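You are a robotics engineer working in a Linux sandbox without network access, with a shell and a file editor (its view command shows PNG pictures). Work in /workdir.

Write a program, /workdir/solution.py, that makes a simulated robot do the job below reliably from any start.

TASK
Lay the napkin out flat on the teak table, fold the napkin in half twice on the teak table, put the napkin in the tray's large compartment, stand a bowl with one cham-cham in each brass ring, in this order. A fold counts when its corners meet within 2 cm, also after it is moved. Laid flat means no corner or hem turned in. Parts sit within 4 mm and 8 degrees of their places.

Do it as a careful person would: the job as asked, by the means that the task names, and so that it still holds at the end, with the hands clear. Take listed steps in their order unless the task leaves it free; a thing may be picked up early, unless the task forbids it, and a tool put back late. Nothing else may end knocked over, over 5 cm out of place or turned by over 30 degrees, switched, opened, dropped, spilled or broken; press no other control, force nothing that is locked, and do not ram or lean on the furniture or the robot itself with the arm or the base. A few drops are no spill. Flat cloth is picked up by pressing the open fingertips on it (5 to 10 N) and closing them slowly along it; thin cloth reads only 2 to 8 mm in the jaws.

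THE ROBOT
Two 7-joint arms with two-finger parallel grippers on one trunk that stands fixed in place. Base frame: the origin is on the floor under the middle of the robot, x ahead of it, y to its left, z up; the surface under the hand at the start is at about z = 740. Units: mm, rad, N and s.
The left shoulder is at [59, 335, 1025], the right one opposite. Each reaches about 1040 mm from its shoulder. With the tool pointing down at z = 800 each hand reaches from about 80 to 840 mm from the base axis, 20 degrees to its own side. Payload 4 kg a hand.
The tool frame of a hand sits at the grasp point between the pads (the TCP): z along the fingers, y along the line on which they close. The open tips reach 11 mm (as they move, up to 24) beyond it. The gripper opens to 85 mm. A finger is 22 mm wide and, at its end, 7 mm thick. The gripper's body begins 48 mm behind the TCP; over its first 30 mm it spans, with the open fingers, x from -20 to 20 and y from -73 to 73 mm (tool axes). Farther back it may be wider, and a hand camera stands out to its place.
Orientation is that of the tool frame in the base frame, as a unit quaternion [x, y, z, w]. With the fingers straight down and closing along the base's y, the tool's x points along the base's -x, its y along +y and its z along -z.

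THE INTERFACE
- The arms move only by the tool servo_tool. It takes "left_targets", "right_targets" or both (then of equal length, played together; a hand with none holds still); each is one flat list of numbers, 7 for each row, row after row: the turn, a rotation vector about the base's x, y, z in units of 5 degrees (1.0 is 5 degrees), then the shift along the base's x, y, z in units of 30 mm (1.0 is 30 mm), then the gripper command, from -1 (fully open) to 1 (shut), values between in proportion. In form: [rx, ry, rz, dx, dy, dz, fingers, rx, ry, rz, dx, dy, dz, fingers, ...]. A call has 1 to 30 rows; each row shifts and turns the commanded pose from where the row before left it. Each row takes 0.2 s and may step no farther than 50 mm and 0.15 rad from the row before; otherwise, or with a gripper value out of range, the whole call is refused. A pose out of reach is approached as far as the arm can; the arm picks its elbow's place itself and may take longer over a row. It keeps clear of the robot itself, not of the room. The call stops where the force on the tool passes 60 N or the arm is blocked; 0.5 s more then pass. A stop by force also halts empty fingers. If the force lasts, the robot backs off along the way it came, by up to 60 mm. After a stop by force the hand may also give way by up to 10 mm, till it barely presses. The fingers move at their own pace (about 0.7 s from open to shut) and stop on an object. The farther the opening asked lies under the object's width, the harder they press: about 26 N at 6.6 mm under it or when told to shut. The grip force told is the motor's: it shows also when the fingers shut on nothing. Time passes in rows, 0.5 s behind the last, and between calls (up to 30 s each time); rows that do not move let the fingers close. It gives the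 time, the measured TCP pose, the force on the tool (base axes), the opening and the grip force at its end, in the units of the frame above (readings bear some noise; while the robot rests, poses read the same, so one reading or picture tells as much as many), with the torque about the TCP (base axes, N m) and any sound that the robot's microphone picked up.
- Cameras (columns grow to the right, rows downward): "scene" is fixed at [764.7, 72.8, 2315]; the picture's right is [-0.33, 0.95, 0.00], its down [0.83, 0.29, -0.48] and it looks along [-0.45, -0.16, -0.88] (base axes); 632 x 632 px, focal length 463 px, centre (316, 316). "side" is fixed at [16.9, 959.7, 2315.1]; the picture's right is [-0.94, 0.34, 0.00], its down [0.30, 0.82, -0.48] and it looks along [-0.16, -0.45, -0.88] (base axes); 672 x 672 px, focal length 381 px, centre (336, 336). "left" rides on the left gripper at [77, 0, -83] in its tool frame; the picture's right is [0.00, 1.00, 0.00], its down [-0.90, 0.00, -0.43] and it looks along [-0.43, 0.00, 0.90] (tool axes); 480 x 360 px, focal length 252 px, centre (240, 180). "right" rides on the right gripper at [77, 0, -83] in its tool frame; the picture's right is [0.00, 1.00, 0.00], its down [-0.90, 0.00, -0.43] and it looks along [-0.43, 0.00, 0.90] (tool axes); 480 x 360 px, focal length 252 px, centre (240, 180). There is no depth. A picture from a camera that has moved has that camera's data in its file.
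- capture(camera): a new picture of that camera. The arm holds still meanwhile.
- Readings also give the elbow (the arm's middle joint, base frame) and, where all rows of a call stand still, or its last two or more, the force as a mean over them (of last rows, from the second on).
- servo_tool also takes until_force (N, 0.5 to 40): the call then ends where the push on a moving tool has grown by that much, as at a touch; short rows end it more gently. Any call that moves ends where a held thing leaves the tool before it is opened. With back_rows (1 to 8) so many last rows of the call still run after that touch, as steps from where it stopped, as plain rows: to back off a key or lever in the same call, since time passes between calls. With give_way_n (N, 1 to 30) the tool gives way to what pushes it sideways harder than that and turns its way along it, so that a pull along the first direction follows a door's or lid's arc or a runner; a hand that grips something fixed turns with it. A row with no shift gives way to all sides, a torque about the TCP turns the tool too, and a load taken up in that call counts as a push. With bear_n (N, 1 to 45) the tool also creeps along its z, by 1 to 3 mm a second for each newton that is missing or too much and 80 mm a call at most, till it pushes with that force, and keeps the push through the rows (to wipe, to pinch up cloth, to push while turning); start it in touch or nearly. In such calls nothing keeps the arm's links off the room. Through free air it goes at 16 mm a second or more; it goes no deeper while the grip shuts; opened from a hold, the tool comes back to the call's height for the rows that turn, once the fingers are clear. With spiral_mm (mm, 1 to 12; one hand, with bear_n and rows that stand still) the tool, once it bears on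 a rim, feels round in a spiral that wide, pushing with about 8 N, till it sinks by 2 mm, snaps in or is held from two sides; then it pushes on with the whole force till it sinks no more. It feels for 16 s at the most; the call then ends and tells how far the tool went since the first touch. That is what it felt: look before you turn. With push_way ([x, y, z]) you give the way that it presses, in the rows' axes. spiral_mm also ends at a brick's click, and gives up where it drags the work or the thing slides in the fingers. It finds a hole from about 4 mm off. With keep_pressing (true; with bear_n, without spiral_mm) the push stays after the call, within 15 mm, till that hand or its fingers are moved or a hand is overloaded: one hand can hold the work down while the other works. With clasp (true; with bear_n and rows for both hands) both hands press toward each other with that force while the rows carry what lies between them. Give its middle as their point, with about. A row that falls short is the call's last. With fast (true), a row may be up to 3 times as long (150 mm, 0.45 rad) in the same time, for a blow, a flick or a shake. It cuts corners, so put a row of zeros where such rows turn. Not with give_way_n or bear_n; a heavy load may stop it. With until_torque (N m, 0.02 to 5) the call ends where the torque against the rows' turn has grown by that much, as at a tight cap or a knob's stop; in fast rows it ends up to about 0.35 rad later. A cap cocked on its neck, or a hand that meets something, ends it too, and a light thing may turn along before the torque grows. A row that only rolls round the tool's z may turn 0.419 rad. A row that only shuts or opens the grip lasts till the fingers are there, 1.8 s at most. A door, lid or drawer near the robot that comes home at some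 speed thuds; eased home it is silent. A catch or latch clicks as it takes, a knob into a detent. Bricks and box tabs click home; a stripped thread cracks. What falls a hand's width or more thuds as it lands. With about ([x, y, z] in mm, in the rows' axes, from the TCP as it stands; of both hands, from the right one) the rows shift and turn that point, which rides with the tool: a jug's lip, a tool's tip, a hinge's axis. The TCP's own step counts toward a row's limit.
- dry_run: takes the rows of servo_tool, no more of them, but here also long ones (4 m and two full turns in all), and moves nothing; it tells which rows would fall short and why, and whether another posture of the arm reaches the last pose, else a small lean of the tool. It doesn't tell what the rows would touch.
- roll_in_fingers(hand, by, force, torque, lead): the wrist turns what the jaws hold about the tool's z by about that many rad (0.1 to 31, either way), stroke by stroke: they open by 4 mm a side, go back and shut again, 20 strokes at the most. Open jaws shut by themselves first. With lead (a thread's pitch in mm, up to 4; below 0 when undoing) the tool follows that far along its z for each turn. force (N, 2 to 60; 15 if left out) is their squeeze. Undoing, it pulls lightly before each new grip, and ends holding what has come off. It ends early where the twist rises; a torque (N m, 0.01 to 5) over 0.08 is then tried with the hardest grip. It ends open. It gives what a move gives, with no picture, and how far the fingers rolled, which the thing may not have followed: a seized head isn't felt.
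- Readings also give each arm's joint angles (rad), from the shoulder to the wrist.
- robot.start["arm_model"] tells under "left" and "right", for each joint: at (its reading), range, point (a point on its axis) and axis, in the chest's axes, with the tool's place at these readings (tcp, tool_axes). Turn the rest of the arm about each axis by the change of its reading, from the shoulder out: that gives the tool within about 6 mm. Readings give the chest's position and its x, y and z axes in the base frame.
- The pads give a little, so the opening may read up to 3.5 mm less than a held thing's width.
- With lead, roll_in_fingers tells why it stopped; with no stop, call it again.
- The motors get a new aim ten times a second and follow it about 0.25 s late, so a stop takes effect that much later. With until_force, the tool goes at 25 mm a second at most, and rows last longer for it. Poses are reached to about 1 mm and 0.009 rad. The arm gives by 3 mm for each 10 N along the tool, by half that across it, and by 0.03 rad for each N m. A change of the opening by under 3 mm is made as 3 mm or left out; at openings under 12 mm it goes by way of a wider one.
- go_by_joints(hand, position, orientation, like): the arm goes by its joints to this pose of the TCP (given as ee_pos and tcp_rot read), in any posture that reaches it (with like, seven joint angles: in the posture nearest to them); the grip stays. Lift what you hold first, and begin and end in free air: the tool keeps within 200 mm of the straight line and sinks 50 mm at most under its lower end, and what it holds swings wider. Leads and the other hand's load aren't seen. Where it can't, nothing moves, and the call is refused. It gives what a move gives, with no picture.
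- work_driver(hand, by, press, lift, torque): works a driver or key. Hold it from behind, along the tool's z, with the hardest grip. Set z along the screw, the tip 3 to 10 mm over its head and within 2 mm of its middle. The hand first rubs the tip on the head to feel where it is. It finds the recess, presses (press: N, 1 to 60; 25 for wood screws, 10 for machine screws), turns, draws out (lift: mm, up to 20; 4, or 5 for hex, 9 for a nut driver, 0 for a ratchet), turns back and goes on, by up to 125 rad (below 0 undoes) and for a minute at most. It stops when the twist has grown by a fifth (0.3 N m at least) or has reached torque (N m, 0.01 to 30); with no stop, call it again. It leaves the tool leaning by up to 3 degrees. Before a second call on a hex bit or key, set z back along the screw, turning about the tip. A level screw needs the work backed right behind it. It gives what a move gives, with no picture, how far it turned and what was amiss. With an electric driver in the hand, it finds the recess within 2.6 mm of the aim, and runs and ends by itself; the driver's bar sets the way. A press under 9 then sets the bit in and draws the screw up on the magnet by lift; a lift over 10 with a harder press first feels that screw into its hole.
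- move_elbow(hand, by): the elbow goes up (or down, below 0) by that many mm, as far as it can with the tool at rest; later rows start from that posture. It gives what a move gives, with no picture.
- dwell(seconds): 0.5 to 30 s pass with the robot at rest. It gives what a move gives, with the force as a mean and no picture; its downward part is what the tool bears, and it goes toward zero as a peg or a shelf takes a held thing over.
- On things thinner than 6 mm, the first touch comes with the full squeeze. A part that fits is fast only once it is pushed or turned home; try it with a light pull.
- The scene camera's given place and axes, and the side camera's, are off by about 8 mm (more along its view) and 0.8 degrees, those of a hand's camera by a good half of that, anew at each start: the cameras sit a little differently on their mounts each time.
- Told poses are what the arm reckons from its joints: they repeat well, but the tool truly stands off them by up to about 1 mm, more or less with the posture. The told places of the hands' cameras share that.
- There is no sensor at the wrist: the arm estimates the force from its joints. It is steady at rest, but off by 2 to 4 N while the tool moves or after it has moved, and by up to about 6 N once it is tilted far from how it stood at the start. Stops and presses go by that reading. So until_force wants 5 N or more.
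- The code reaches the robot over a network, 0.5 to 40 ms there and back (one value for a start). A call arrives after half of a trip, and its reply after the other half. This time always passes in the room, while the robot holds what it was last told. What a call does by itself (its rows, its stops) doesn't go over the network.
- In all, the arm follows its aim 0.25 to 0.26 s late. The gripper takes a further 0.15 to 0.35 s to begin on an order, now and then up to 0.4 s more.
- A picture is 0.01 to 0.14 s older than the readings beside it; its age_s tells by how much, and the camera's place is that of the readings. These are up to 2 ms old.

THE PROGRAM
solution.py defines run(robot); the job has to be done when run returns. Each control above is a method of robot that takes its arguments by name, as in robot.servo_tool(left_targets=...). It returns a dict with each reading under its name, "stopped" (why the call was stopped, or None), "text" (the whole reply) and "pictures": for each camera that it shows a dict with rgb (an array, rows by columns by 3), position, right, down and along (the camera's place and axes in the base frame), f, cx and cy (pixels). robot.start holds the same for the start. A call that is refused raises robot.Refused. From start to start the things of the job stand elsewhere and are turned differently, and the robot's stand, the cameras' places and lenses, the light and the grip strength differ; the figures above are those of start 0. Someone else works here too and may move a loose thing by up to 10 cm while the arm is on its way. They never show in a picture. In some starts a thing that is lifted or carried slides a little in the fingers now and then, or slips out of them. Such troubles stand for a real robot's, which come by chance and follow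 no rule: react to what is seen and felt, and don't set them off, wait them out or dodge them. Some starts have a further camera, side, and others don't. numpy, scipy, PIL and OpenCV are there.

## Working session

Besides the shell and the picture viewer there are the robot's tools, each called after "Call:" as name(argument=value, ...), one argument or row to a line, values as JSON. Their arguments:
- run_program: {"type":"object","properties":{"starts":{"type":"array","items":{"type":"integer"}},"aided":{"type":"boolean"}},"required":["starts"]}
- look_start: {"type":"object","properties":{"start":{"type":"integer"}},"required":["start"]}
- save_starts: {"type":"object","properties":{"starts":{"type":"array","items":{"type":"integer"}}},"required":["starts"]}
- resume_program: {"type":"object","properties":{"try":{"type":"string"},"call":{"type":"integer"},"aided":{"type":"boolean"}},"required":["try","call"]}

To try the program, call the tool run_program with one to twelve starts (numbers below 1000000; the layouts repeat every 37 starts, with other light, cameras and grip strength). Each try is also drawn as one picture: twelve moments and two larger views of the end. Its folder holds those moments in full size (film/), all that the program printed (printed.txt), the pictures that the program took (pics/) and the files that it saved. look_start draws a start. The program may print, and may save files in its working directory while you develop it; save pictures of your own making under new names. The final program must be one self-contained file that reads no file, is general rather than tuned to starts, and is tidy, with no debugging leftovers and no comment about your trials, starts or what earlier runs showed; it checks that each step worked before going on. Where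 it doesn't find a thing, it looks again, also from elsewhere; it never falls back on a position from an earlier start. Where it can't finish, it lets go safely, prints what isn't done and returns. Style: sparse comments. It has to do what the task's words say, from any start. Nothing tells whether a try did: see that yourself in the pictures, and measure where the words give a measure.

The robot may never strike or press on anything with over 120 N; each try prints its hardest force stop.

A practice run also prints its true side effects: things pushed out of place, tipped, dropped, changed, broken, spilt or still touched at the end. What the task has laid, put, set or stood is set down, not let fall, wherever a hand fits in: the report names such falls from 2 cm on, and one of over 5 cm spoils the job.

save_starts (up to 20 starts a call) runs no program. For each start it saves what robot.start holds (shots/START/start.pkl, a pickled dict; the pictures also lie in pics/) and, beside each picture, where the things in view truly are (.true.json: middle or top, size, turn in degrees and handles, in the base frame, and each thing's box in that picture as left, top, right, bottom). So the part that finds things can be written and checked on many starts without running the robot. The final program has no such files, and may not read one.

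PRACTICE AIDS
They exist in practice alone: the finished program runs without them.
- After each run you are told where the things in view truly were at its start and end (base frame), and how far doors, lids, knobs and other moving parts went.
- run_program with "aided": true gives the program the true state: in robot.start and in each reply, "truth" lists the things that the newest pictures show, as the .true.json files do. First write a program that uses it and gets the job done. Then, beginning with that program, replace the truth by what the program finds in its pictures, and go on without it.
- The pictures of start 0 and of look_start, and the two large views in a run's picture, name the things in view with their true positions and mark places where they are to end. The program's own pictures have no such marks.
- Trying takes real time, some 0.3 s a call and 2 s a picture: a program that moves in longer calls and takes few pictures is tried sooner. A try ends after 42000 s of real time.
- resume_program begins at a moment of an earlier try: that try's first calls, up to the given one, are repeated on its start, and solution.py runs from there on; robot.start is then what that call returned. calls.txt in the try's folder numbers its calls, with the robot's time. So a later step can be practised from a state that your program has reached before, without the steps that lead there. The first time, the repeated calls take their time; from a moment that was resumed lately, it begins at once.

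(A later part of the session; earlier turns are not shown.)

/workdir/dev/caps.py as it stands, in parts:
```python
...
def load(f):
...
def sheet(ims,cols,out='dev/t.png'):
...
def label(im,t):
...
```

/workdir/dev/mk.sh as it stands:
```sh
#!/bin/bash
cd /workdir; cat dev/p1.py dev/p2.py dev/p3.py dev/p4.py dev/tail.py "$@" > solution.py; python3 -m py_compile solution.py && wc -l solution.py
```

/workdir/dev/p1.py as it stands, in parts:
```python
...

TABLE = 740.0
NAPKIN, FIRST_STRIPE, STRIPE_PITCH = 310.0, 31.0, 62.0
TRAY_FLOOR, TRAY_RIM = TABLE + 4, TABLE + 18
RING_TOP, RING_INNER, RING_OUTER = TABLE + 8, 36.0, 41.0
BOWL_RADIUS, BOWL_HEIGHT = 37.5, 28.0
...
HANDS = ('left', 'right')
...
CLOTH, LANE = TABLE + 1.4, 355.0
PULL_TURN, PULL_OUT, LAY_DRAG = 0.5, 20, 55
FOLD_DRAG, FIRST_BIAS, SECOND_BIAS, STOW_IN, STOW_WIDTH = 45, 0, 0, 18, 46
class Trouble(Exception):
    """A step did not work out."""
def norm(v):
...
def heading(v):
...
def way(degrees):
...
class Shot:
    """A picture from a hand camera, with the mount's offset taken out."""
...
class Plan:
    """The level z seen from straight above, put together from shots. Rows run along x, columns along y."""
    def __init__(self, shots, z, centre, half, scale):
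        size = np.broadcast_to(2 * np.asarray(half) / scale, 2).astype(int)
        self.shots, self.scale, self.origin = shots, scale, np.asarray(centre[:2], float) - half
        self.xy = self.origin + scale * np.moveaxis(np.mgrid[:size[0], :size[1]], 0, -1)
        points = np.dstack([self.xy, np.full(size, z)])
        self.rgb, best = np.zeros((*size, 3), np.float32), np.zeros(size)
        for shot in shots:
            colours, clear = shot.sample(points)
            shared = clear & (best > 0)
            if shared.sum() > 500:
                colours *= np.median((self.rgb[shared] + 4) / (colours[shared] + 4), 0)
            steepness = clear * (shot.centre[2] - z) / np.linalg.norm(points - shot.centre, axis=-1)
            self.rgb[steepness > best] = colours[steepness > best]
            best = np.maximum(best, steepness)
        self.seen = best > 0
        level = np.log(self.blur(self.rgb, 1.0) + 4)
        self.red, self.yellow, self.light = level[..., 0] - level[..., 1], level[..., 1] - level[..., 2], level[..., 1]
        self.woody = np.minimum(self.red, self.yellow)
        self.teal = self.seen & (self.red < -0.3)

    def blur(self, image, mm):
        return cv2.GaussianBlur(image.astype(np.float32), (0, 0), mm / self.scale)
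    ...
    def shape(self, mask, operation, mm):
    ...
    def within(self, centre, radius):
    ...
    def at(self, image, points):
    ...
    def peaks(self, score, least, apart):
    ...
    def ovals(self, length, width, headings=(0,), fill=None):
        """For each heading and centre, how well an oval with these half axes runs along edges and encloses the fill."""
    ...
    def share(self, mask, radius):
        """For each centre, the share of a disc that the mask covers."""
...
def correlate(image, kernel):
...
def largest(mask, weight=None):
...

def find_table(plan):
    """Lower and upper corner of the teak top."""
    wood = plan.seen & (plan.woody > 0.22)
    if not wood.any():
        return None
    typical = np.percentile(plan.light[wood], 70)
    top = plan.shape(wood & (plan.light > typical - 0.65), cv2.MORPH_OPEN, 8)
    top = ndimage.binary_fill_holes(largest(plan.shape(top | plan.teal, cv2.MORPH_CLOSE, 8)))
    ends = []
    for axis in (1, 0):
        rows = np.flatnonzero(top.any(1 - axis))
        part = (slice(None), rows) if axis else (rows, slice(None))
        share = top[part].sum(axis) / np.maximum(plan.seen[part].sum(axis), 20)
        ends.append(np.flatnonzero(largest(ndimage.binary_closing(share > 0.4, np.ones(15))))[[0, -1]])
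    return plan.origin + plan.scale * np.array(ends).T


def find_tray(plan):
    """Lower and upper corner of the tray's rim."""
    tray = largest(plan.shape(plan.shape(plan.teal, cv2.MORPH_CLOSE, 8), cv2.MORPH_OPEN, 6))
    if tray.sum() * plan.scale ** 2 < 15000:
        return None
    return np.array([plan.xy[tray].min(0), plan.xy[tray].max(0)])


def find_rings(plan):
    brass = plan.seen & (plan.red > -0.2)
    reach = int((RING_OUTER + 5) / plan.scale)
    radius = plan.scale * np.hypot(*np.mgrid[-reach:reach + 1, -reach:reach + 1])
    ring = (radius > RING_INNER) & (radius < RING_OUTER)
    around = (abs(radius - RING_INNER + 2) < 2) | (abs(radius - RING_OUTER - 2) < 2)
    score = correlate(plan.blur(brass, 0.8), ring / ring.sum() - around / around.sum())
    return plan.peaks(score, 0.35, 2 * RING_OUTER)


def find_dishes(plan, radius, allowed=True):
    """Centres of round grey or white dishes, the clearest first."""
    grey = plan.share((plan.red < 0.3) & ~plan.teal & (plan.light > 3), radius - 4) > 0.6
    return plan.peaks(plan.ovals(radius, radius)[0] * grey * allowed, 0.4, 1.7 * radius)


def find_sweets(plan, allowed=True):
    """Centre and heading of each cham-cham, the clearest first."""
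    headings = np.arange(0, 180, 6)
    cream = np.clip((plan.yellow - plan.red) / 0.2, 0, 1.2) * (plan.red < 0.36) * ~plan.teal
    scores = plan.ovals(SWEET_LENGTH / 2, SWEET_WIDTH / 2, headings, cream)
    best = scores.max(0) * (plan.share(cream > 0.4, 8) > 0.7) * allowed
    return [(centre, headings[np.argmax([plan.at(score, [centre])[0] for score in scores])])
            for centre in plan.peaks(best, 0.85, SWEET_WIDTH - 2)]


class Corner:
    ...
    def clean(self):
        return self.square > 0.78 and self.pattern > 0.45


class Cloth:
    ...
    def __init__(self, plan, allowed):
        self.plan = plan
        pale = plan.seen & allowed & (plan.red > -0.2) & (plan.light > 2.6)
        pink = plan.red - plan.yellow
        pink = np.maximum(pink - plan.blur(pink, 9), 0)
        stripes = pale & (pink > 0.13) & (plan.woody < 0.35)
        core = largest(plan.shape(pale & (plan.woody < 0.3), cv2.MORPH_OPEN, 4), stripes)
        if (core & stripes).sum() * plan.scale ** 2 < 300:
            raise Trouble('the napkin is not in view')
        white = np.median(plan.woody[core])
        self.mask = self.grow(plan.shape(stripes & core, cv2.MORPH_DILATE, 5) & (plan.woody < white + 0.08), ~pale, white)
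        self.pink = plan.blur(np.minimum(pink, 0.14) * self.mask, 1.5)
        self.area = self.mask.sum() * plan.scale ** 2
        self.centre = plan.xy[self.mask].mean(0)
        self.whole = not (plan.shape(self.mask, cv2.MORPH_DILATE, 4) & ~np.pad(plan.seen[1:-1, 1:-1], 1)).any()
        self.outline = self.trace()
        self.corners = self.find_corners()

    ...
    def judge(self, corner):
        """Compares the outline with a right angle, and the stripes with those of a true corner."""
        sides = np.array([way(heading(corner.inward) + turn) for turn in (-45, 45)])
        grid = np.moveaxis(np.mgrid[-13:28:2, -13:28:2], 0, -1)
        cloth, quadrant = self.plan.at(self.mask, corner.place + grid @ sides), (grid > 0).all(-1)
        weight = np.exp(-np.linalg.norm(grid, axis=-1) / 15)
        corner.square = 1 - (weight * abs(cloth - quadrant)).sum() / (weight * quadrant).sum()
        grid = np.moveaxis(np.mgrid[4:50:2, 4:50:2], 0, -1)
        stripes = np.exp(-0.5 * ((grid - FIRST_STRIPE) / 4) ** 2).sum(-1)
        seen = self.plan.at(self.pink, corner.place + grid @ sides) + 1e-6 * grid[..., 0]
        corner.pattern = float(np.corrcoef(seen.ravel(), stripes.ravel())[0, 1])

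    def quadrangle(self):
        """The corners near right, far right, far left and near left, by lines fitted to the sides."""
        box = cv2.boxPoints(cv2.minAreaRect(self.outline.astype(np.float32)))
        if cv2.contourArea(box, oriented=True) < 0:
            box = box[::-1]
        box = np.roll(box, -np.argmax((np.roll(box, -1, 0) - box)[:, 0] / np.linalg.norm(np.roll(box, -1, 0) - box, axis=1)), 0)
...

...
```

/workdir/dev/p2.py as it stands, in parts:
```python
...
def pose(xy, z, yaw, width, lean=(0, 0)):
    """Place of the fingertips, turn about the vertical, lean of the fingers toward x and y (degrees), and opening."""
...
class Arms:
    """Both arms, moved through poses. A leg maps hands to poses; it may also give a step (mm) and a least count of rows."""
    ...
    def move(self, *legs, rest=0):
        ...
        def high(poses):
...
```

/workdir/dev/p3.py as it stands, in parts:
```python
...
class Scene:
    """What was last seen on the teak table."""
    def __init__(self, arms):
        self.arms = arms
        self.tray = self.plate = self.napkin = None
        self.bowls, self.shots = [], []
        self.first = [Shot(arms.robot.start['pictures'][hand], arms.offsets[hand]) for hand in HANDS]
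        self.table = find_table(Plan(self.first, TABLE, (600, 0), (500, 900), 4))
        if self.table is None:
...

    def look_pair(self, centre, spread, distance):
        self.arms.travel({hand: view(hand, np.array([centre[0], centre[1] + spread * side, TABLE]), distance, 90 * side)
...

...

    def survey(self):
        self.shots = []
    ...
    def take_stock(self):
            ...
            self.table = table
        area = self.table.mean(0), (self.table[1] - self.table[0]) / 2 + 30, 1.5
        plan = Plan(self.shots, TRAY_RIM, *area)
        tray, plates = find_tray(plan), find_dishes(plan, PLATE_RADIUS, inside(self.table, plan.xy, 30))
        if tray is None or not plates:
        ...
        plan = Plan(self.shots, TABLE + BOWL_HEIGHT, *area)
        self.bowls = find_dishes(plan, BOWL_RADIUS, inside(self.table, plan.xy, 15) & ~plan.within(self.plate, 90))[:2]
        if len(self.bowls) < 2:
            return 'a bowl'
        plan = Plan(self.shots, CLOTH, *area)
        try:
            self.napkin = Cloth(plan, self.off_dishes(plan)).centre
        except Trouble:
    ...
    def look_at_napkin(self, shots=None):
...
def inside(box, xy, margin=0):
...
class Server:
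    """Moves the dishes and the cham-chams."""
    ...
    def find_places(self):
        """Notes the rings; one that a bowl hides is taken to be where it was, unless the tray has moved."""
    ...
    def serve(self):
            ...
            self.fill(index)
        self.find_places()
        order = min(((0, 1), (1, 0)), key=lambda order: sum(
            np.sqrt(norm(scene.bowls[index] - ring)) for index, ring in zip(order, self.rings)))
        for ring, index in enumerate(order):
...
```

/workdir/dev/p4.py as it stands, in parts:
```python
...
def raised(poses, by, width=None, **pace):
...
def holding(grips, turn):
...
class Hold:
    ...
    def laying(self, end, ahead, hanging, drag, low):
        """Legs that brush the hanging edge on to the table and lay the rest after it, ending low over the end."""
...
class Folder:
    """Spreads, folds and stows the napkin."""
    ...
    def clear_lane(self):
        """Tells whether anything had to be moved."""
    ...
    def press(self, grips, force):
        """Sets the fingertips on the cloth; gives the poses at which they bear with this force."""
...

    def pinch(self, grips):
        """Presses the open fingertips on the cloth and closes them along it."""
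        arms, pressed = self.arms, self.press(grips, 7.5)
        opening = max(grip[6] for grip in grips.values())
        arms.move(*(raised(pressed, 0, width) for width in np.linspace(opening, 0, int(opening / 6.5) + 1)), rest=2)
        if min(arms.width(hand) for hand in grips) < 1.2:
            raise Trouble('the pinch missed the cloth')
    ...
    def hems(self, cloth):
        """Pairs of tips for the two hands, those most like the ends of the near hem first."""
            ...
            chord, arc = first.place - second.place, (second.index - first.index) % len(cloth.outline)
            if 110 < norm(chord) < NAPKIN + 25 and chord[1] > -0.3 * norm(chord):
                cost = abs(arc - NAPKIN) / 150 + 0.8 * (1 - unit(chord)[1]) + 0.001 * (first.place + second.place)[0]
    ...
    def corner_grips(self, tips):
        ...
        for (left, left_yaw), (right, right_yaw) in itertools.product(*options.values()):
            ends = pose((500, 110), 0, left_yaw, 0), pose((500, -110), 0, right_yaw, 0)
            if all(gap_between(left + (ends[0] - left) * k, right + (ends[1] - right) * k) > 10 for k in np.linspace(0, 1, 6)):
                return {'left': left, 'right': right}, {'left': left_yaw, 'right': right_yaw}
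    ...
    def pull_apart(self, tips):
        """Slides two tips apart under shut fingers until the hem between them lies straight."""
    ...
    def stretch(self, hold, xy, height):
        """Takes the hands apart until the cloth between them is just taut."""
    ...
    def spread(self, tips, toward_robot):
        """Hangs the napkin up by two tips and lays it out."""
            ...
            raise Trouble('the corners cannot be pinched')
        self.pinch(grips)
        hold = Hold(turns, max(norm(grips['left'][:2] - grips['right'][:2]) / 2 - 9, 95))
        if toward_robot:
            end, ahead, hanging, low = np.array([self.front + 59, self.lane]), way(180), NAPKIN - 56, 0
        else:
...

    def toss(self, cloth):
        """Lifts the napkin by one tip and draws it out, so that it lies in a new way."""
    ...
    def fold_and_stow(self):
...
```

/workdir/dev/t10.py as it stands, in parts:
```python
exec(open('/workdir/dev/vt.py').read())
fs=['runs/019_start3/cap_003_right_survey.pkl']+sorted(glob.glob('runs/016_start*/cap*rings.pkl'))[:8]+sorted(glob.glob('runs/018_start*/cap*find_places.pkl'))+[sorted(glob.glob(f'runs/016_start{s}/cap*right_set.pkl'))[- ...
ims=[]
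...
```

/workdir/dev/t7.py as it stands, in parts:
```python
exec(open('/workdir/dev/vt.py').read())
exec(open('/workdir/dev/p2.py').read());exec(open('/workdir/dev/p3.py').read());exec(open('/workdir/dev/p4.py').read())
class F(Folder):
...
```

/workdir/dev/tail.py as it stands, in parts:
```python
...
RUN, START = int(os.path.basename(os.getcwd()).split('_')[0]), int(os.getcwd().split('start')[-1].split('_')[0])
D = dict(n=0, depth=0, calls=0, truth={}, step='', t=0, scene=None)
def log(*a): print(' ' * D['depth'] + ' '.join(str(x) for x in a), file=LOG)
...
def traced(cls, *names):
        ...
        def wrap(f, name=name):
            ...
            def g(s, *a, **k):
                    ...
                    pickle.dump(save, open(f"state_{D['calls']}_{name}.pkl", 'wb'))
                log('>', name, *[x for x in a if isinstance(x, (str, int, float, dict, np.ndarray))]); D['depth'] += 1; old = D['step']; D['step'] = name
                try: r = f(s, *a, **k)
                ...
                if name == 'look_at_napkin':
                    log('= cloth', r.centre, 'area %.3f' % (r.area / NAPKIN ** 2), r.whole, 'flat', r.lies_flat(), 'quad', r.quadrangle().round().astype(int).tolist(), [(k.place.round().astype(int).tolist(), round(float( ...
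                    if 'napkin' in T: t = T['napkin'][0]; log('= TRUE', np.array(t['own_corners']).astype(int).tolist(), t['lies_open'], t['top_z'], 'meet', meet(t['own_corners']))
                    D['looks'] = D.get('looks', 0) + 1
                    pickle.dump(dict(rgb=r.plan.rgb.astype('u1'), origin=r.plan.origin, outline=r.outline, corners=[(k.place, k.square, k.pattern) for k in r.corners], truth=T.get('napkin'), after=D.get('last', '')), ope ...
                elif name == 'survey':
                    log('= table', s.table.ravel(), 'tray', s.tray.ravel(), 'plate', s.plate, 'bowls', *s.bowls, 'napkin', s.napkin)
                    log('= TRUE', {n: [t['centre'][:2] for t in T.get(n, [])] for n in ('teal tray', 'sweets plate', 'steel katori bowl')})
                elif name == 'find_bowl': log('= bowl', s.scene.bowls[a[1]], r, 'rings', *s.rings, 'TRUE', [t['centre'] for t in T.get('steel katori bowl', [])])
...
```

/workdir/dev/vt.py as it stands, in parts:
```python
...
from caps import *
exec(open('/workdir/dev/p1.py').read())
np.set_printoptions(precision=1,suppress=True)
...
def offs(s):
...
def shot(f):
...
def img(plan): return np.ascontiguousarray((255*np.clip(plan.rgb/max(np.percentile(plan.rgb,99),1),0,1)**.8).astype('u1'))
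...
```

View /workdir/dev/t.png

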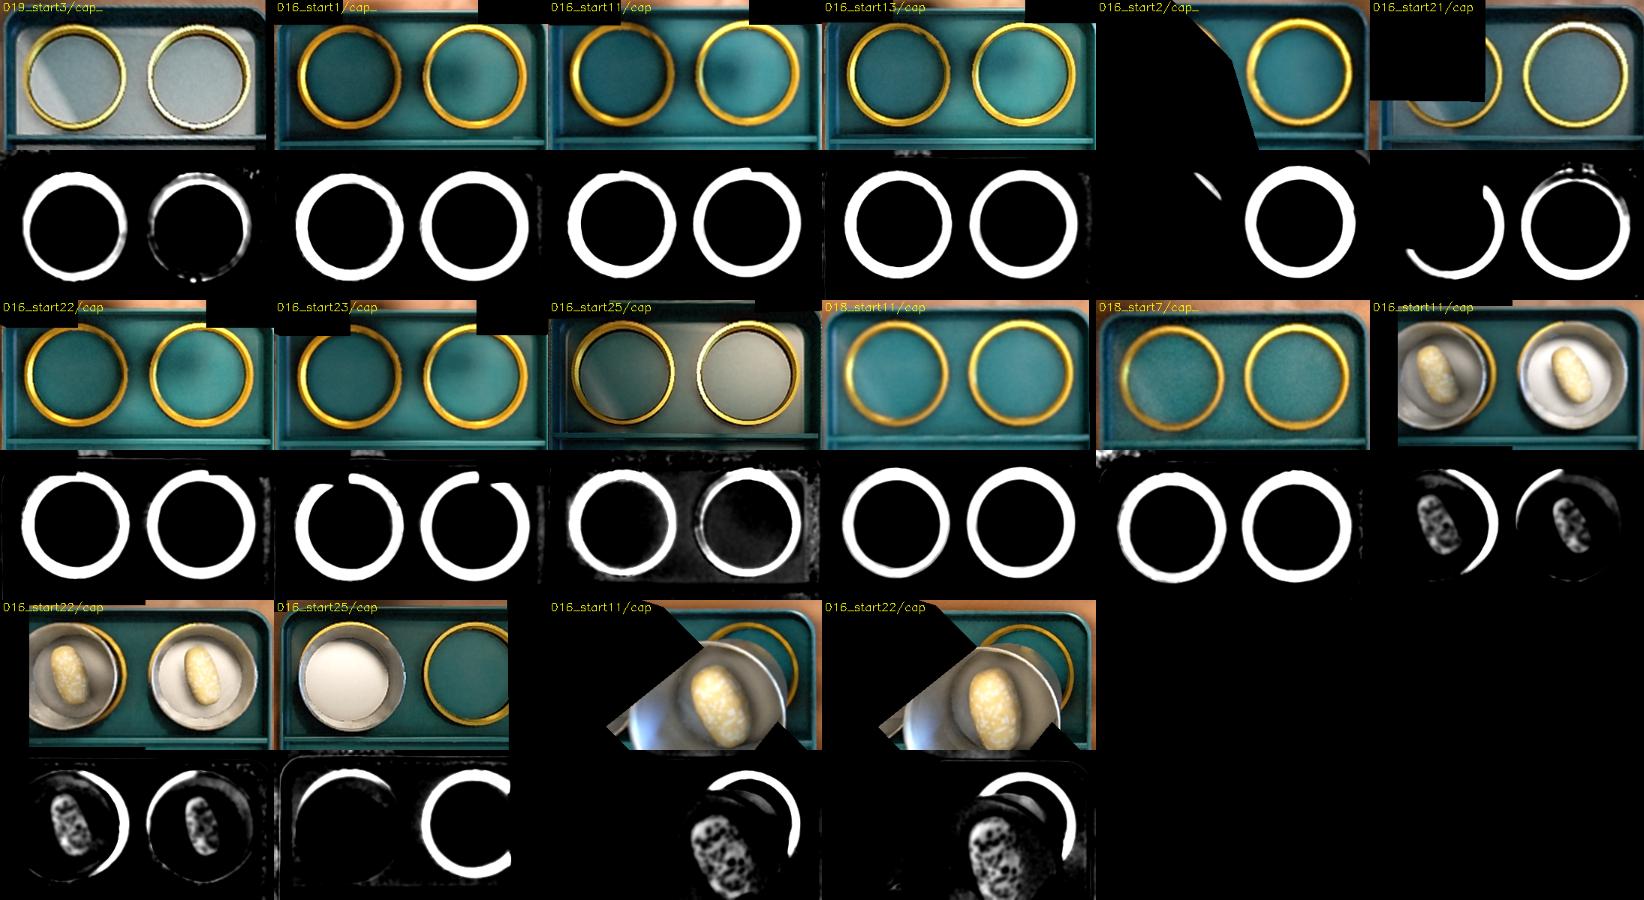

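```bash
cd /workdir && python3 - <<'EOF'
p=open('dev/p1.py').read()
p=p.replace("""        self.teal = self.seen & (self.red < -0.3)
""","""        self.teal = self.seen & (self.red < -0.3)
        self.brass = self.seen * np.clip((self.yellow - np.maximum(self.red, 0) - 0.1) / 0.3, 0, 1)
""")
p=p.replace("""    brass = plan.seen & (plan.red > -0.2)
    reach""","""    reach""")
p=p.replace("""    around = (abs(radius - RING_INNER + 2) < 2) | (abs(radius - RING_OUTER - 2) < 2)
    score = correlate(plan.blur(brass, 0.8), ring / ring.sum() - around / around.sum())
    return plan.peaks(score, 0.35, 2 * RING_OUTER)""","""    around = (abs(radius - RING_INNER + 3) < 2) | (abs(radius - RING_OUTER - 3) < 2)
    score = correlate(plan.blur(plan.brass, 0.8), ring / ring.sum() - around / around.sum())
    return plan.peaks(score, 0.25, 2 * RING_OUTER)""").replace("int((RING_OUTER + 5) / plan.scale)","int((RING_OUTER + 6) / plan.scale)")
p=p.replace("""    return plan.peaks(plan.ovals(radius, radius)[0] * grey * allowed, 0.4, 1.7 * radius)""",
"""    ringed = plan.share(plan.brass > 0.5, 45) - 0.44 * plan.share(plan.brass > 0.5, 30) > 0.11
    return plan.peaks(plan.ovals(radius, radius)[0] * (grey & ~ringed) * allowed, 0.4, 1.7 * radius)""")
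p=p.replace("""        pink = plan.red - plan.yellow
        pink = np.maximum(pink - plan.blur(pink, 9), 0)
        stripes = pale & (pink > 0.13) & (plan.woody < 0.35)""","""        pink = plan.red - plan.yellow
        stripes = pale & (pink > 0.05) & (plan.woody < 0.35)
        pink = np.maximum(pink - plan.blur(pink, 9), 0)
        stripes &= pink > 0.13""")
a=p.index("        grid = np.moveaxis(np.mgrid[4:50:2"); b=p.index("    def quadrangle")
p=p[:a]+"""        sides = np.array([way(heading(corner.inward) + turn * np.clip(corner.angle, 76, 104)) for turn in (-0.5, 0.5)])
        grid = np.moveaxis(np.mgrid[4:52:2, 4:52:2], 0, -1)
        seen = (self.plan.at(self.pink, corner.place + grid @ sides) + 1e-6 * grid[..., 0]).ravel()
        corner.pattern = max(np.corrcoef(seen, np.exp(-0.5 * ((grid - stripes) / 4) ** 2).sum(-1).ravel())[0, 1]
                             for stripes in itertools.product(FIRST_STRIPE + np.array([-4, -1, 2, 5]), repeat=2))

"""+p[b:]
p=p.replace("self.pattern > 0.45","self.pattern > 0.62").replace("FIRST_STRIPE, STRIPE_PITCH = 310.0, 31.0, 62.0","FIRST_STRIPE = 310.0, 31.0")
p=p.replace("PULL_TURN, PULL_OUT, LAY_DRAG","BACK, PULL = 0, 25\nPULL_TURN, PULL_OUT, LAY_DRAG")
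open('dev/p1.py','w').write(p)

p=open('dev/p3.py').read()
a=p.index("        self.first = [Shot("); b=p.index("    def look_pair")
p=p[:a]+"""        self.table = None

"""+p[b:]
a=p.index("    def survey(self):"); b=p.index("        area = self.table.mean(0)")
p=p[:a]+'''    def look_wide(self, centre):
        self.shots += self.look_pair((np.clip(centre[0] - 60, 450, 640), np.clip(centre[1], -280, 330)), 300, 500)

    def find_top(self):
        """Looks down from above the table's middle, as far as that is known, until the middle stays where it is."""
        first = [Shot(self.arms.robot.start['pictures'][hand], self.arms.offsets[hand]) for hand in HANDS]
        aim = None
        for blind in ((600, 0), (600, -250), (600, 300), (450, 0)):
            self.table = find_table(Plan(self.shots + first, TABLE, (600, 0), (500, 900), 3))
            centre = blind if self.table is None else self.table.mean(0)
            if aim is not None and norm(np.subtract(centre, aim)) < 90:
                return
            aim = centre
            self.look_wide(aim)
        if self.table is None:
            raise Trouble('the teak table cannot be found')

    def survey(self):
        self.shots = []
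        for shift in ((0, 0), (-120, 50), (120, -50)):
            if self.table is None:
                self.find_top()
            else:
                self.look_wide(self.table.mean(0) + shift)
            near = self.table.mean(0) - (70, 0) + shift if self.napkin is None or any(shift) else self.napkin
            self.shots += self.look_pair(near, 95, 340)
            missing = self.take_stock()
            if not missing:
                return
        raise Trouble(f'{missing} cannot be found')

    def take_stock(self):
        """Finds the things in the survey's shots; tells what is missing."""
'''+p[b:]
p=p.replace("""        self.bowls = find_dishes(plan, BOWL_RADIUS, inside(self.table, plan.xy, 15) & ~plan.within(self.plate, 90))[:2]
        if len(self.bowls) < 2:
            return 'a bowl'
""","""        bowls = find_dishes(plan, BOWL_RADIUS, inside(self.table, plan.xy, 15) & ~plan.within(self.plate, 90))
        bowls = [bowl for bowl in bowls if self.serving or not inside(tray, bowl)]
        if len(bowls) < 2:
            return 'a bowl'
        self.bowls = bowls[:2]
""").replace("        self.tray = self.plate = self.napkin = None\n        self.bowls, self.shots = [], []\n        self.table = None\n","        self.table = self.tray = self.plate = self.napkin = None\n        self.bowls, self.shots, self.serving = [], [], False\n")
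p=p.replace("        self.find_places()\n        order","        self.find_places()\n        scene.serving = True\n        order")
open('dev/p3.py','w').write(p)

p=open('dev/p4.py').read()
p=p.replace('''    def pinch(self, grips):
        """Presses the open fingertips on the cloth and closes them along it."""
        arms, pressed = self.arms, self.press(grips, 7.5)
        opening = max(grip[6] for grip in grips.values())
        arms.move(*(raised(pressed, 0, width) for width in np.linspace(opening, 0, int(opening / 6.5) + 1)), rest=2)
''','''    def pinch(self, grips, thick=False):
        """Presses the open fingertips on the cloth and closes them along it; they rise as they shut on several layers."""
        arms, pressed = self.arms, self.press(grips, 7.5)
        opening = max(grip[6] for grip in grips.values())
        arms.move(*(raised(pressed, thick * max(0, 3.6 - width / 3.6), width)
                    for width in np.linspace(opening, 0, int(opening / 6.5) + 1)), rest=2)
''')
p=p.replace("chord[1] > -0.3 * norm(chord)","chord[1] > 0.2 * norm(chord)")
p=p.replace("""            ends = pose((500, 110), 0, left_yaw, 0), pose((500, -110), 0, right_yaw, 0)
""","""            ends = [pose((left + right)[:2] / 2 + (0, y), 0, yaw, 0) for y, yaw in ((95, left_yaw), (-95, right_yaw))]
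""")
a=p.index("        if toward_robot:\n"); b=p.index("    def toss")
p=p[:a]+'''        ahead, hanging = way(180 * toward_robot), NAPKIN - 56
        end = np.array([self.front + (59 + PULL - max(BACK, 0) if toward_robot else NAPKIN), self.lane])
        start = end - (hanging + LAY_DRAG) * ahead
        here = (grips['left'][:2] + grips['right'][:2]) / 2
        self.arms.move(hold.at((here[0] + 0.3 * (start[0] - here[0]), self.lane), 150), hold.at(start, NAPKIN + 10, step=36))
        self.stretch(hold, start, NAPKIN + 10)
        if toward_robot:
            self.arms.move(*hold.laying(end, ahead, hanging, LAY_DRAG, 30), {}, hold.at(end - BACK * ahead, 0, step=10))
            end = end - BACK * ahead
            self.arms.move(*(hold.at(end + width / 2 * ahead, -1, width) for width in range(7, 43, 7)), {}, {},
                           hold.at(end + (21 + PULL) * ahead, -1, 42, step=9), {}, hold.at(end + (21 + PULL) * ahead, 60, 42))
        else:
            self.arms.move(*hold.laying(end, ahead, hanging, LAY_DRAG, 14))
            self.arms.move(dict(hold.at(end + 21 * ahead, 14, 42), rows=4), {}, {}, hold.at(end + 21 * ahead, 60, 42))

'''+p[b:]
p=p.replace("""        self.pinch(grips)
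        hold = holding(grips, turn)""","""        self.pinch(grips, thick=len(grips) == 1)
        hold = holding(grips, turn)""").replace("""        self.pinch(grips)
        hold = holding(grips, -90""","""        self.pinch(grips, thick=True)
        hold = holding(grips, -90""")
open('dev/p4.py','w').write(p)
p=open('dev/tail.py').read()
p=p.replace("if isinstance(x, (str, int, float, dict, np.ndarray))]","if isinstance(x, (str, int, float, dict, np.ndarray)) and 'Corner' not in str(x)]").replace("round(k.pattern, 2)","round(float(k.pattern), 2)").replace("after=D.get('last', '')","after=D.get('last', '') + D.get('tag', '')")
open('dev/tail.py','w').write(p)
EOF
cat > dev/x2.py <<'EOF'
def trial(robot):
    global BACK, PULL
    scene = Scene(Arms(robot)); server = Server(scene); f = Folder(scene, server)
    scene.survey()
    cloth = scene.look_at_napkin(None if f.clear_lane() else scene.shots[-2:])
    f.pull_apart(f.hems(cloth)[0]); cloth = scene.look_at_napkin()
    V = [(0, 25), (14, 35), (28, 55)]
    for k in range(4):
        BACK, PULL = V[(START + k) % 3]; D['tag'] = f' {BACK}' * (k > 0)
        tips = f.hems(cloth)[0]; log('tips', [t.place for t in tips.values()], BACK)
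        f.spread(tips, k > 0)
        scene.napkin = np.array([f.front + 155, f.lane]); cloth = scene.look_at_napkin()
    D['tag'] = ''
    if cloth.area > .93 * NAPKIN ** 2:
        f.lay_flat = lambda: cloth
        f.fold_and_stow()
EOF
dev/mk.sh dev/x2.py
cat > dev/t11.py <<'EOF'
exec(open('/workdir/dev/vt.py').read())
for f in ['runs/019_start3/cap_003_right_survey.pkl']+sorted(glob.glob('runs/016_start*/cap*rings.pkl'))+sorted(glob.glob('runs/018_start*/cap*find_places.pkl'))+sorted(glob.glob('runs/016_start[12][125]/cap*_set.pkl')):
    s,T=shot(f)
    if 'teal tray' not in T: continue
    c=np.array(T['teal tray'][0]['centre'][:2])+(-102.5,0)
    print(f[5:].replace('start','').replace('cap_',''),'rings',*[r-c for r in find_rings(Plan([s],RING_TOP,c,(60,110),.6))],'bowls',*[r-c for r in find_dishes(Plan([s],772,c,(60,110),.7),BOWL_RADIUS)])
exec(open('/workdir/dev/p2.py').read());exec(open('/workdir/dev/p3.py').read())
for r in sorted(glob.glob('runs/01[89]_*')):
    S=[shot(f) for f in sorted(glob.glob(r+'/cap*'))[:4]];sc=Scene(None);sc.shots=[s for s,t in S]
    sc.table=find_table(Plan(sc.shots,TABLE,(600,0),(500,900),3));print(r[5:],sc.take_stock(),sc.table.mean(0),sc.plate,*sc.bowls,sc.napkin)
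EOF
python3 dev/t11.py
```

```text
1240 solution.py
019_3/003_right_survey.pkl rings [  2.4 -50.6] [ 3.6 48.4] bowls [13.5 43.3]
016_1/008_right_rings.pkl rings [  1.2 -50. ] [ 0.6 49.6] bowls
016_11/008_right_rings.pkl rings [-1.8 48.4] [ -0.6 -50.6] bowls
016_13/008_right_rings.pkl rings [ -0.6 -48.8] [-1.2 50.8] bowls
016_2/008_right_rings.pkl rings [-1.2 52.6] bowls
016_21/008_right_rings.pkl rings [ 1.8 53.8] [  1.2 -45.2] bowls
016_22/008_right_rings.pkl rings [ 0.  50.2] [  0.  -49.4] bowls
016_23/008_right_rings.pkl rings [ 1.2 50.2] [  1.2 -49.4] bowls
016_25/008_right_rings.pkl rings [ -1.2 -49.4] [-1.2 50.2] bowls [19.1 44. ]
016_3/008_right_rings.pkl rings [ 0.6 50.2] [  0.  -49.4] bowls [17.7 53.1]
016_33/008_right_rings.pkl rings [ -1.2 -49.4] [ 0.  49.6] bowls
016_7/008_right_rings.pkl rings [ 1.2 49. ] [  2.4 -50. ] bowls
016_9/008_right_rings.pkl rings [  0.  -49.4] [ 1.2 50.2] bowls [14.9 55.9]
018_11/014_right_find_places.pkl rings [ -1.2 -50.6] [-1.2 48.4] bowls
018_7/018_right_find_places.pkl rings [  3.  -49.4] [ 2.4 50.2] bowls
016_11/021_left_set.pkl rings bowls
016_11/024_right_set.pkl rings [-1.2 47.2] bowls [ -0.5 -51.9]
016_11/027_left_set.pkl rings bowls
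016_11/030_right_set.pkl rings [ -1.2 -49.4] bowls [ 0.2 50.3] [  0.2 -49.8]
016_22/021_left_set.pkl rings bowls
016_22/024_right_set.pkl rings [ 0.  47.2] bowls [  0.2 -51.2]
016_22/027_left_set.pkl rings bowls
016_22/030_right_set.pkl rings [ -0.6 -48.2] bowls [ 0.9 50.3] [  0.9 -49.1]
016_25/021_left_set.pkl rings bowls
016_25/024_right_set.pkl rings [-1.2 49. ] bowls [  2.3 -51.2]
016_25/027_left_set.pkl rings [  0.  -46.4] bowls [ 1.6 50.3] [  1.6 -48.4]
018_start0 None [628. -42.] [671.5 249. ] [398.5 162. ] [536.5 358.5] [477.  -48.5]
018_start11 None [680.5 -94.5] [737.5 180. ] [482.5 142.5] [517.  343.5] [ 607.2 -118.7]
018_start12 the tray [583.  -97.5] None None
018_start13 None [682. 306.] [727. 537.] [488.5 675. ] [478. 558.] [604.  320.8]
018_start22 None [ 730. -144.] [682. 144.] [503.5  81. ] [515.5 268.5] [ 668.7 -102.2]
018_start7 the tray [485.5   9. ] None None
019_start13 None [682. 306.] [727. 537.] [488.5 675. ] [478. 558.] [603.8 320.7]
019_start2 None [ 578.5 -139.5] [601.  115.5] [407.5  70.5] [395.5 243. ] [ 508.9 -122.9]
019_start21 None [ 533.5 -238.5] [536.5  88.5] [335.5 145.5] [367.   -4.5] [ 352.6 -242. ]
019_start25 the tray [479.5 -43.5] None None
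019_start3 a bowl [481.  -31.5] [457. 285.] None
019_start39 None [ 586.  -142.5] [602.5 112.5] [400. 240.] [410.5  67.5] [ 512.1 -123.9]
019_start40 None [479.5   9. ] [457.  289.5] [266.5 448.5] [278.5 327. ] [371.1  94.6]
019_start44 the tray [482.5   6. ] None None
019_start46 the tray [485.5  54. ] None None
019_start58 None [ 529.  -244.5] [532.   82.5] [362.5 -10.5] [332.5 141. ] [ 390.1 -224. ]
019_start62 a bowl [559.  -43.5] [547. 225.] None
019_start7 the tray [487.    7.5] None None
```

```bash
cd /workdir && cat > dev/t8.py <<'EOF'
exec(open('/workdir/dev/vt.py').read())
ims=[]
for r in sys.argv[1:]:
    S=[shot(f)[0] for f in sorted(glob.glob(r+'/cap*'))[:4]]
    plan=Plan(S,758,(560,0),(400,700),2.6);im=img(plan);im[plan.teal&(plan.xy[...,0].astype(int)%3==0)]=(255,0,255)
    ims.append(label(im,r[5:]))
    d=pickle.load(open(r+'/'+sorted(x for x in os.listdir(r) if x.startswith('cap'))[0],'rb'));print(r,d['left_ee_pos'],d['right_ee_pos'])
sheet(ims,3)
EOF
python3 dev/t8.py runs/018_start12 runs/018_start7 runs/019_start{25,44,46,62}
```

```text
runs/018_start12 [554.3, 267.3, 1144.4] [554.0, -455.0, 1145.0]
runs/018_start7 [472.8, 372.8, 1144.0] [470.7, -350.8, 1145.8]
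runs/019_start25 [517.8, 299.1, 1145.3] [517.2, -423.1, 1144.4]
runs/019_start44 [483.4, 355.9, 1145.6] [483.1, -367.5, 1145.5]
runs/019_start46 [510.2, 416.0, 1146.7] [508.0, -304.5, 1145.1]
runs/019_start62 [471.4, 333.3, 1144.2] [472.1, -388.8, 1145.1]
```

View /workdir/dev/t.png

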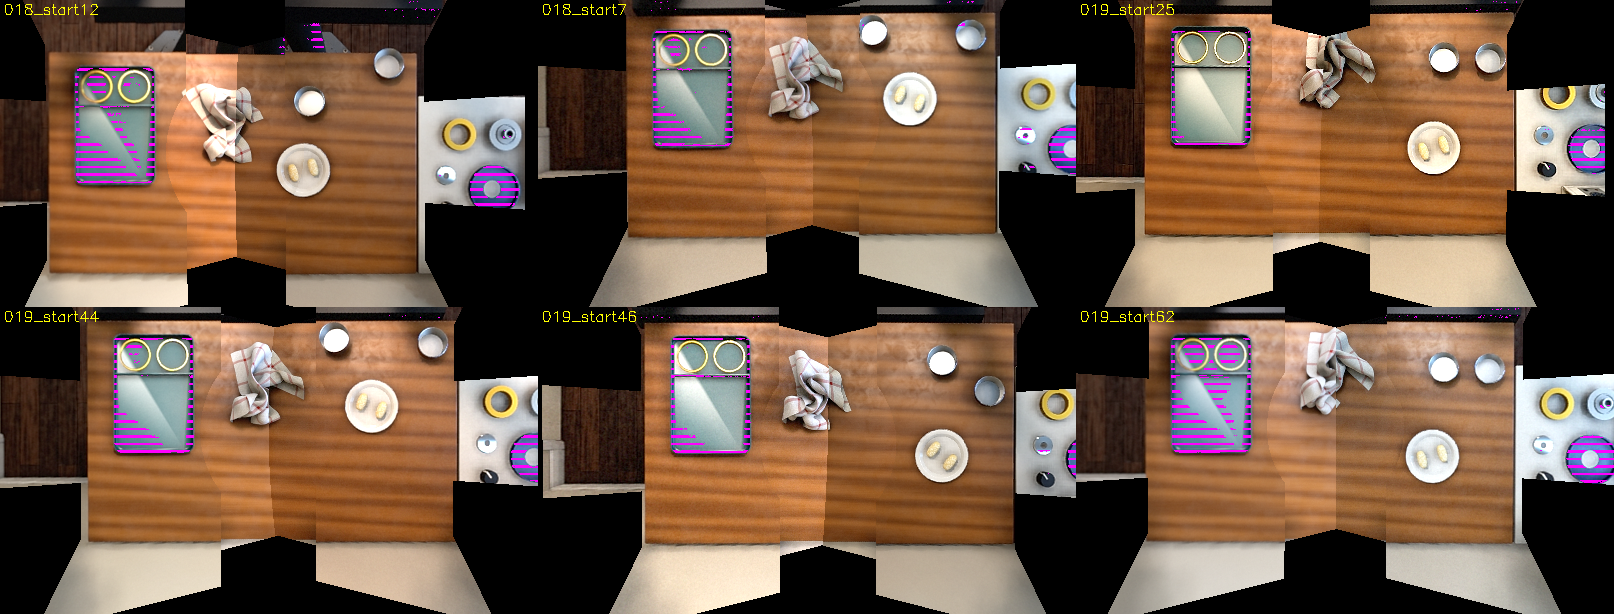

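```bash
cd /workdir && python3 - <<'EOF'
p=open('dev/p1.py').read()
a=p.index("def find_tray"); b=p.index("def find_rings")
p=p[:a]+'''def find_tray(plan, allowed):
    """Lower and upper corner of the tray's rim. Its floor may be white with glare, so the walls have to do."""
    walls = plan.shape(plan.seen & allowed & (plan.red < -0.25), cv2.MORPH_OPEN, 1.5)
    tray = walls & largest(plan.shape(walls, cv2.MORPH_DILATE, 9))
    if not tray.any() or abs(np.ptp(plan.xy[tray], axis=0) - TRAY_SIZE).max() > 18:
        return None
    return np.array([plan.xy[tray].min(0), plan.xy[tray].max(0)])


'''+p[b:]
a=p.index("def find_dishes"); b=p.index("def find_sweets")
p=p[:a]+'''def find_dishes(plan, radius, allowed=True):
    """Centres of round grey or white dishes, the clearest first. An empty ring in glare is none."""
    grey = plan.share((plan.red < 0.3) & ~plan.teal & (plan.light > 3), radius - 4)
    around = plan.share(plan.brass > 0.5, 45) - 0.44 * plan.share(plan.brass > 0.5, 30)
    wood = plan.share(plan.red > 0.3, radius + 25)
    return [centre for centre in plan.peaks(plan.ovals(radius, radius)[0] * (grey > 0.4) * allowed, 0.4, 1.7 * radius)
            if plan.at(grey, [centre]) > 0.6 and plan.at((around < 0.1) | (wood > 0.3), [centre])]


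'''+p[b:]
p=p.replace("TRAY_FLOOR, TRAY_RIM = TABLE + 4, TABLE + 18","TRAY_FLOOR, TRAY_RIM, TRAY_SIZE = TABLE + 4, TABLE + 18, (310.0, 210.0)")
p=p.replace("TABLE = 740.0","TABLE, TABLE_DEPTH = 740.0, 590.0")
p=p.replace("    return plan.origin + plan.scale * np.array(ends).T\n","    low, high = plan.origin + plan.scale * np.array(ends).T\n    return np.array([low, (min(high[0], low[0] + TABLE_DEPTH), high[1])])\n")
open('dev/p1.py','w').write(p)
p=open('dev/p3.py').read()
p=p.replace("find_tray(plan), find","find_tray(plan, inside(self.table, plan.xy, 20)), find")
open('dev/p3.py','w').write(p)
p=open('dev/t11.py').read()
p=p.replace("sc.table.mean(0),sc.plate","sc.table.mean(0),sc.tray is not None and (sc.tray.mean(0)-[t for s,t in S if 'teal tray' in t][0]['teal tray'][0]['centre'][:2],sc.tray[1]-sc.tray[0]),sc.plate").replace("    print(f[5:]","    if '016_start1' not in f or 'set' in f: print(f[5:]")
open('dev/t11.py','w').write(p)
EOF
python3 dev/t11.py | sed 's/array//g' | cut -c1-170
```

```text
019_3/003_right_survey.pkl rings [  2.4 -50.6] [ 3.6 48.4] bowls
016_2/008_right_rings.pkl rings [-1.2 52.6] bowls
016_21/008_right_rings.pkl rings [ 1.8 53.8] [  1.2 -45.2] bowls
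016_22/008_right_rings.pkl rings [ 0.  50.2] [  0.  -49.4] bowls
016_23/008_right_rings.pkl rings [ 1.2 50.2] [  1.2 -49.4] bowls
016_25/008_right_rings.pkl rings [ -1.2 -49.4] [-1.2 50.2] bowls
016_3/008_right_rings.pkl rings [ 0.6 50.2] [  0.  -49.4] bowls
016_33/008_right_rings.pkl rings [ -1.2 -49.4] [ 0.  49.6] bowls
016_7/008_right_rings.pkl rings [ 1.2 49. ] [  2.4 -50. ] bowls
016_9/008_right_rings.pkl rings [  0.  -49.4] [ 1.2 50.2] bowls
018_11/014_right_find_places.pkl rings [ -1.2 -50.6] [-1.2 48.4] bowls
018_7/018_right_find_places.pkl rings [  3.  -49.4] [ 2.4 50.2] bowls
016_11/021_left_set.pkl rings bowls
016_11/024_right_set.pkl rings [-1.2 47.2] bowls [ -0.5 -51.9]
016_11/027_left_set.pkl rings bowls
016_11/030_right_set.pkl rings [ -1.2 -49.4] bowls [ 0.2 50.3] [  0.2 -49.8]
016_22/021_left_set.pkl rings bowls
016_22/024_right_set.pkl rings [ 0.  47.2] bowls [  0.2 -51.2]
016_22/027_left_set.pkl rings bowls
016_22/030_right_set.pkl rings [ -0.6 -48.2] bowls [ 0.9 50.3] [  0.9 -49.1]
016_25/021_left_set.pkl rings bowls
016_25/024_right_set.pkl rings [-1.2 49. ] bowls [  2.3 -51.2]
016_25/027_left_set.pkl rings [  0.  -46.4] bowls [ 1.6 50.3] [  1.6 -48.4]
018_start0 None [626. -42.] (([-0.2,  1.2]), ([307.5, 205.5])) [671.5 249. ] [398.5 162. ] [536.5 358.5] [477.  -48.5]
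018_start11 None [680.  -94.5] (([ 0.8, -2.8]), ([304.5, 205.5])) [737.5 180. ] [482.5 142.5] [517.  343.5] [ 607.2 -118.7]
018_start12 None [581.  -97.5] (([ 3.2, -2. ]), ([304.5, 207. ])) [601.  87.] [328.  307.5] [424.  103.5] [ 464.5 -118.6]
018_start13 None [680. 306.] (([1.5, 0.8]), ([306. , 208.5])) [727. 537.] [488.5 675. ] [478. 558.] [604.  320.8]
018_start22 None [ 728. -144.] (([-0.5, -2.2]), ([303. , 205.5])) [682. 144.] [503.5  81. ] [515.5 268.5] [ 668.7 -102.2]
018_start7 None [479.   9.] (([7.2, 0.8]), ([304.5, 205.5])) [416.5 265.5] [241.  169.5] [253.  421.5] [355.  -21.9]
019_start13 None [680. 306.] (([1.5, 0.8]), ([306. , 208.5])) [727. 537.] [488.5 675. ] [478. 558.] [603.8 320.7]
019_start2 None [ 578.  -139.5] (([-0.5,  2.2]), ([306. , 208.5])) [601.  115.5] [407.5  70.5] [395.5 243. ] [ 508.9 -122.9]
019_start21 None [ 533.  -238.5] (([0.8, 7. ]), ([307.5, 207. ])) [536.5  88.5] [335.5 145.5] [367.   -4.5] [ 352.6 -243.6]
019_start25 None [479.  -43.5] (([-0.2, -0.2]), ([307.5, 205.5])) [544.  229.5] [311.5 255. ] [313. 372.] [321.1 -44.8]
019_start3 a bowl [479.  -31.5] (([ 2.8, -0.8]), ([307.5, 214.5])) [457. 285.] None
019_start39 None [ 584.  -142.5] (([4. , 1.5]), ([306., 207.])) [602.5 112.5] [400. 240.] [410.5  67.5] [ 512.1 -123.9]
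019_start40 None [479.   9.] (([-1.8,  1.5]), ([307.5, 207. ])) [457.  289.5] [266.5 448.5] [278.5 327. ] [371.1  94.6]
019_start44 None [482.   6.] (([ 2. , -0.8]), ([306. , 205.5])) [416.5 265.5] [241.  169.5] [254.5 421.5] [350.7 -22.4]
019_start46 None [485.  54.] (([ 5., -2.]), ([303., 207.])) [545.5 348. ] [379. 471.] [301.  349.5] [373.5  14.6]
019_start58 None [ 527.  -244.5] (([ 0.8, -1.2]), ([304.5, 205.5])) [532.   82.5] [362.5 -10.5] [332.5 141. ] [ 390.1 -224. ]
019_start62 the tray [559.  -43.5] False None None
019_start7 None [482.    7.5] (([7.2, 0.8]), ([304.5, 205.5])) [416.5 265.5] [253.  421.5] [241.  169.5] [354.8 -22.1]
```

```bash
cd /workdir && cat > dev/t8.py <<'EOF'
exec(open('/workdir/dev/vt.py').read())
ims=[]
for r in sys.argv[1:]:
    S=[shot(f)[0] for f in sorted(glob.glob(r+'/cap*'))[:4]]
    for n in (2,4):
        plan=Plan(S[:n],740,(600,0),(500,900),3);print(r,find_table(plan).ravel())
    wood = plan.seen & (plan.woody > 0.22);typical = np.percentile(plan.light[wood], 70)
    ims+=[img(plan),np.dstack([wood*255,(plan.light > typical - 0.65)*255*plan.seen,np.clip(plan.woody*400,0,255)]).astype('u1')]
sheet(ims,2)
EOF
python3 dev/t8.py runs/019_start{62,25}
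```

```text
runs/019_start62 [ 223. -525.  778. -153.]
runs/019_start62 [ 340. -525.  778.  438.]
runs/019_start25 [181.  57. 771. 441.]
runs/019_start25 [ 184. -528.  774.  441.]
```

View /workdir/dev/t.png

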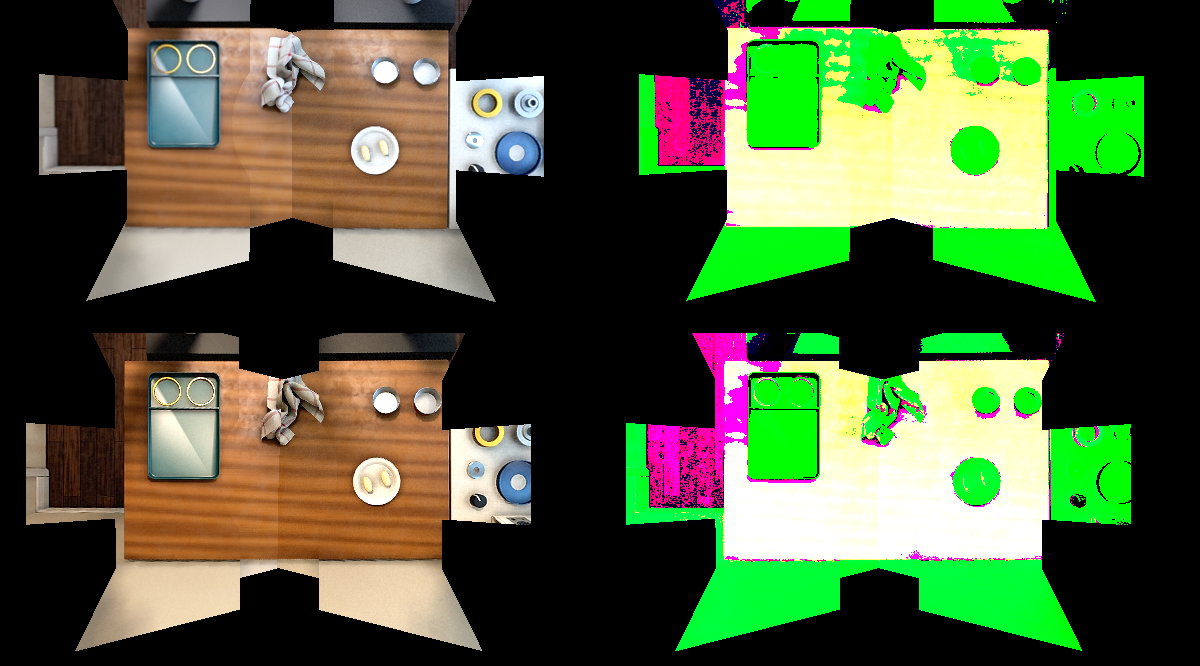

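```bash
cd /workdir && python3 - <<'EOF'
p=open('dev/p1.py').read()
a=p.index("def find_table"); b=p.index("def find_tray")
p=p[:a]+'''def find_table(plan):
    """Lower and upper corner of the teak top: the box of its size that holds the most light wood."""
    wood = plan.seen & (plan.woody > 0.2)
    if wood.sum() * plan.scale ** 2 < 40000:
        return None
    wood &= plan.light > np.percentile(plan.light[wood], 70) - 0.65
    wood &= plan.woody > 0.5 * np.median(plan.woody[wood])
    score = ndimage.uniform_filter(wood - 0.3 * plan.seen, np.round(TABLE_SIZE / plan.scale).astype(int), mode='constant')
    return plan.xy[score > score.max() - 0.001].mean(0) + np.outer((-0.5, 0.5), TABLE_SIZE)


'''+p[b:]
p=p.replace("TABLE, TABLE_DEPTH = 740.0, 590.0","TABLE, TABLE_SIZE = 740.0, np.array([580.0, 955.0])")
open('dev/p1.py','w').write(p)
EOF
cat > dev/t12.py <<'EOF'
exec(open('/workdir/dev/vt.py').read())
import json
def tc(s): return np.array([t for t in json.load(open(f'shots/{s%37}/pics/000_scene.true.json'))['things'] if t['name']=='teak table'][0]['top'][:2])
E=[]
for s in list(range(40)):
    d=pickle.load(open(f'shots/{s}/start.pkl','rb'));t=find_table(Plan([Shot(d['pictures'][h],offs(s)[h]) for h in HANDS],740,(600,0),(500,900),4))
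    E.append(None if t is None else (t.mean(0)-tc(s)).astype(int).tolist())
print(E)
for r in sorted(glob.glob('runs/01[89]_*')):
    S=[shot(f)[0] for f in sorted(glob.glob(r+'/cap*'))[:4]];s=int(r.split('start')[1])
    print(s,*[find_table(Plan(S[:n],740,(600,0),(500,900),4)).mean(0)-tc(s) for n in (2,4)],end=' | ')
EOF
python3 dev/t12.py; sed -i 's/(500, 900), 3))/(500, 900), 4))/' dev/p3.py; dev/mk.sh dev/x2.py
```

```text
1237 solution.pyTraceback (most recent call last):
  File "/workdir/dev/t12.py", line 7, in <module>
    E.append(None if t is None else (t.mean(0)-tc(s)).astype(int).tolist())
                                               ~~^^^
  File "/workdir/dev/t12.py", line 3, in tc
    def tc(s): return np.array([t for t in json.load(open(f'shots/{s%37}/pics/000_scene.true.json'))['things'] if t['name']=='teak table'][0]['top'][:2])
                               ~~~~~~~~~~~~~~~~~~~~~~~~~~~~~~~~~~~~~~~~~~~~~~~~~~~~~~~~~~~~~~~~~~~~~~~~~~~~~~~~~~~~~~~~~~~~~~~~~~~~~~~~~~~^^^
IndexError: list index out of range
```

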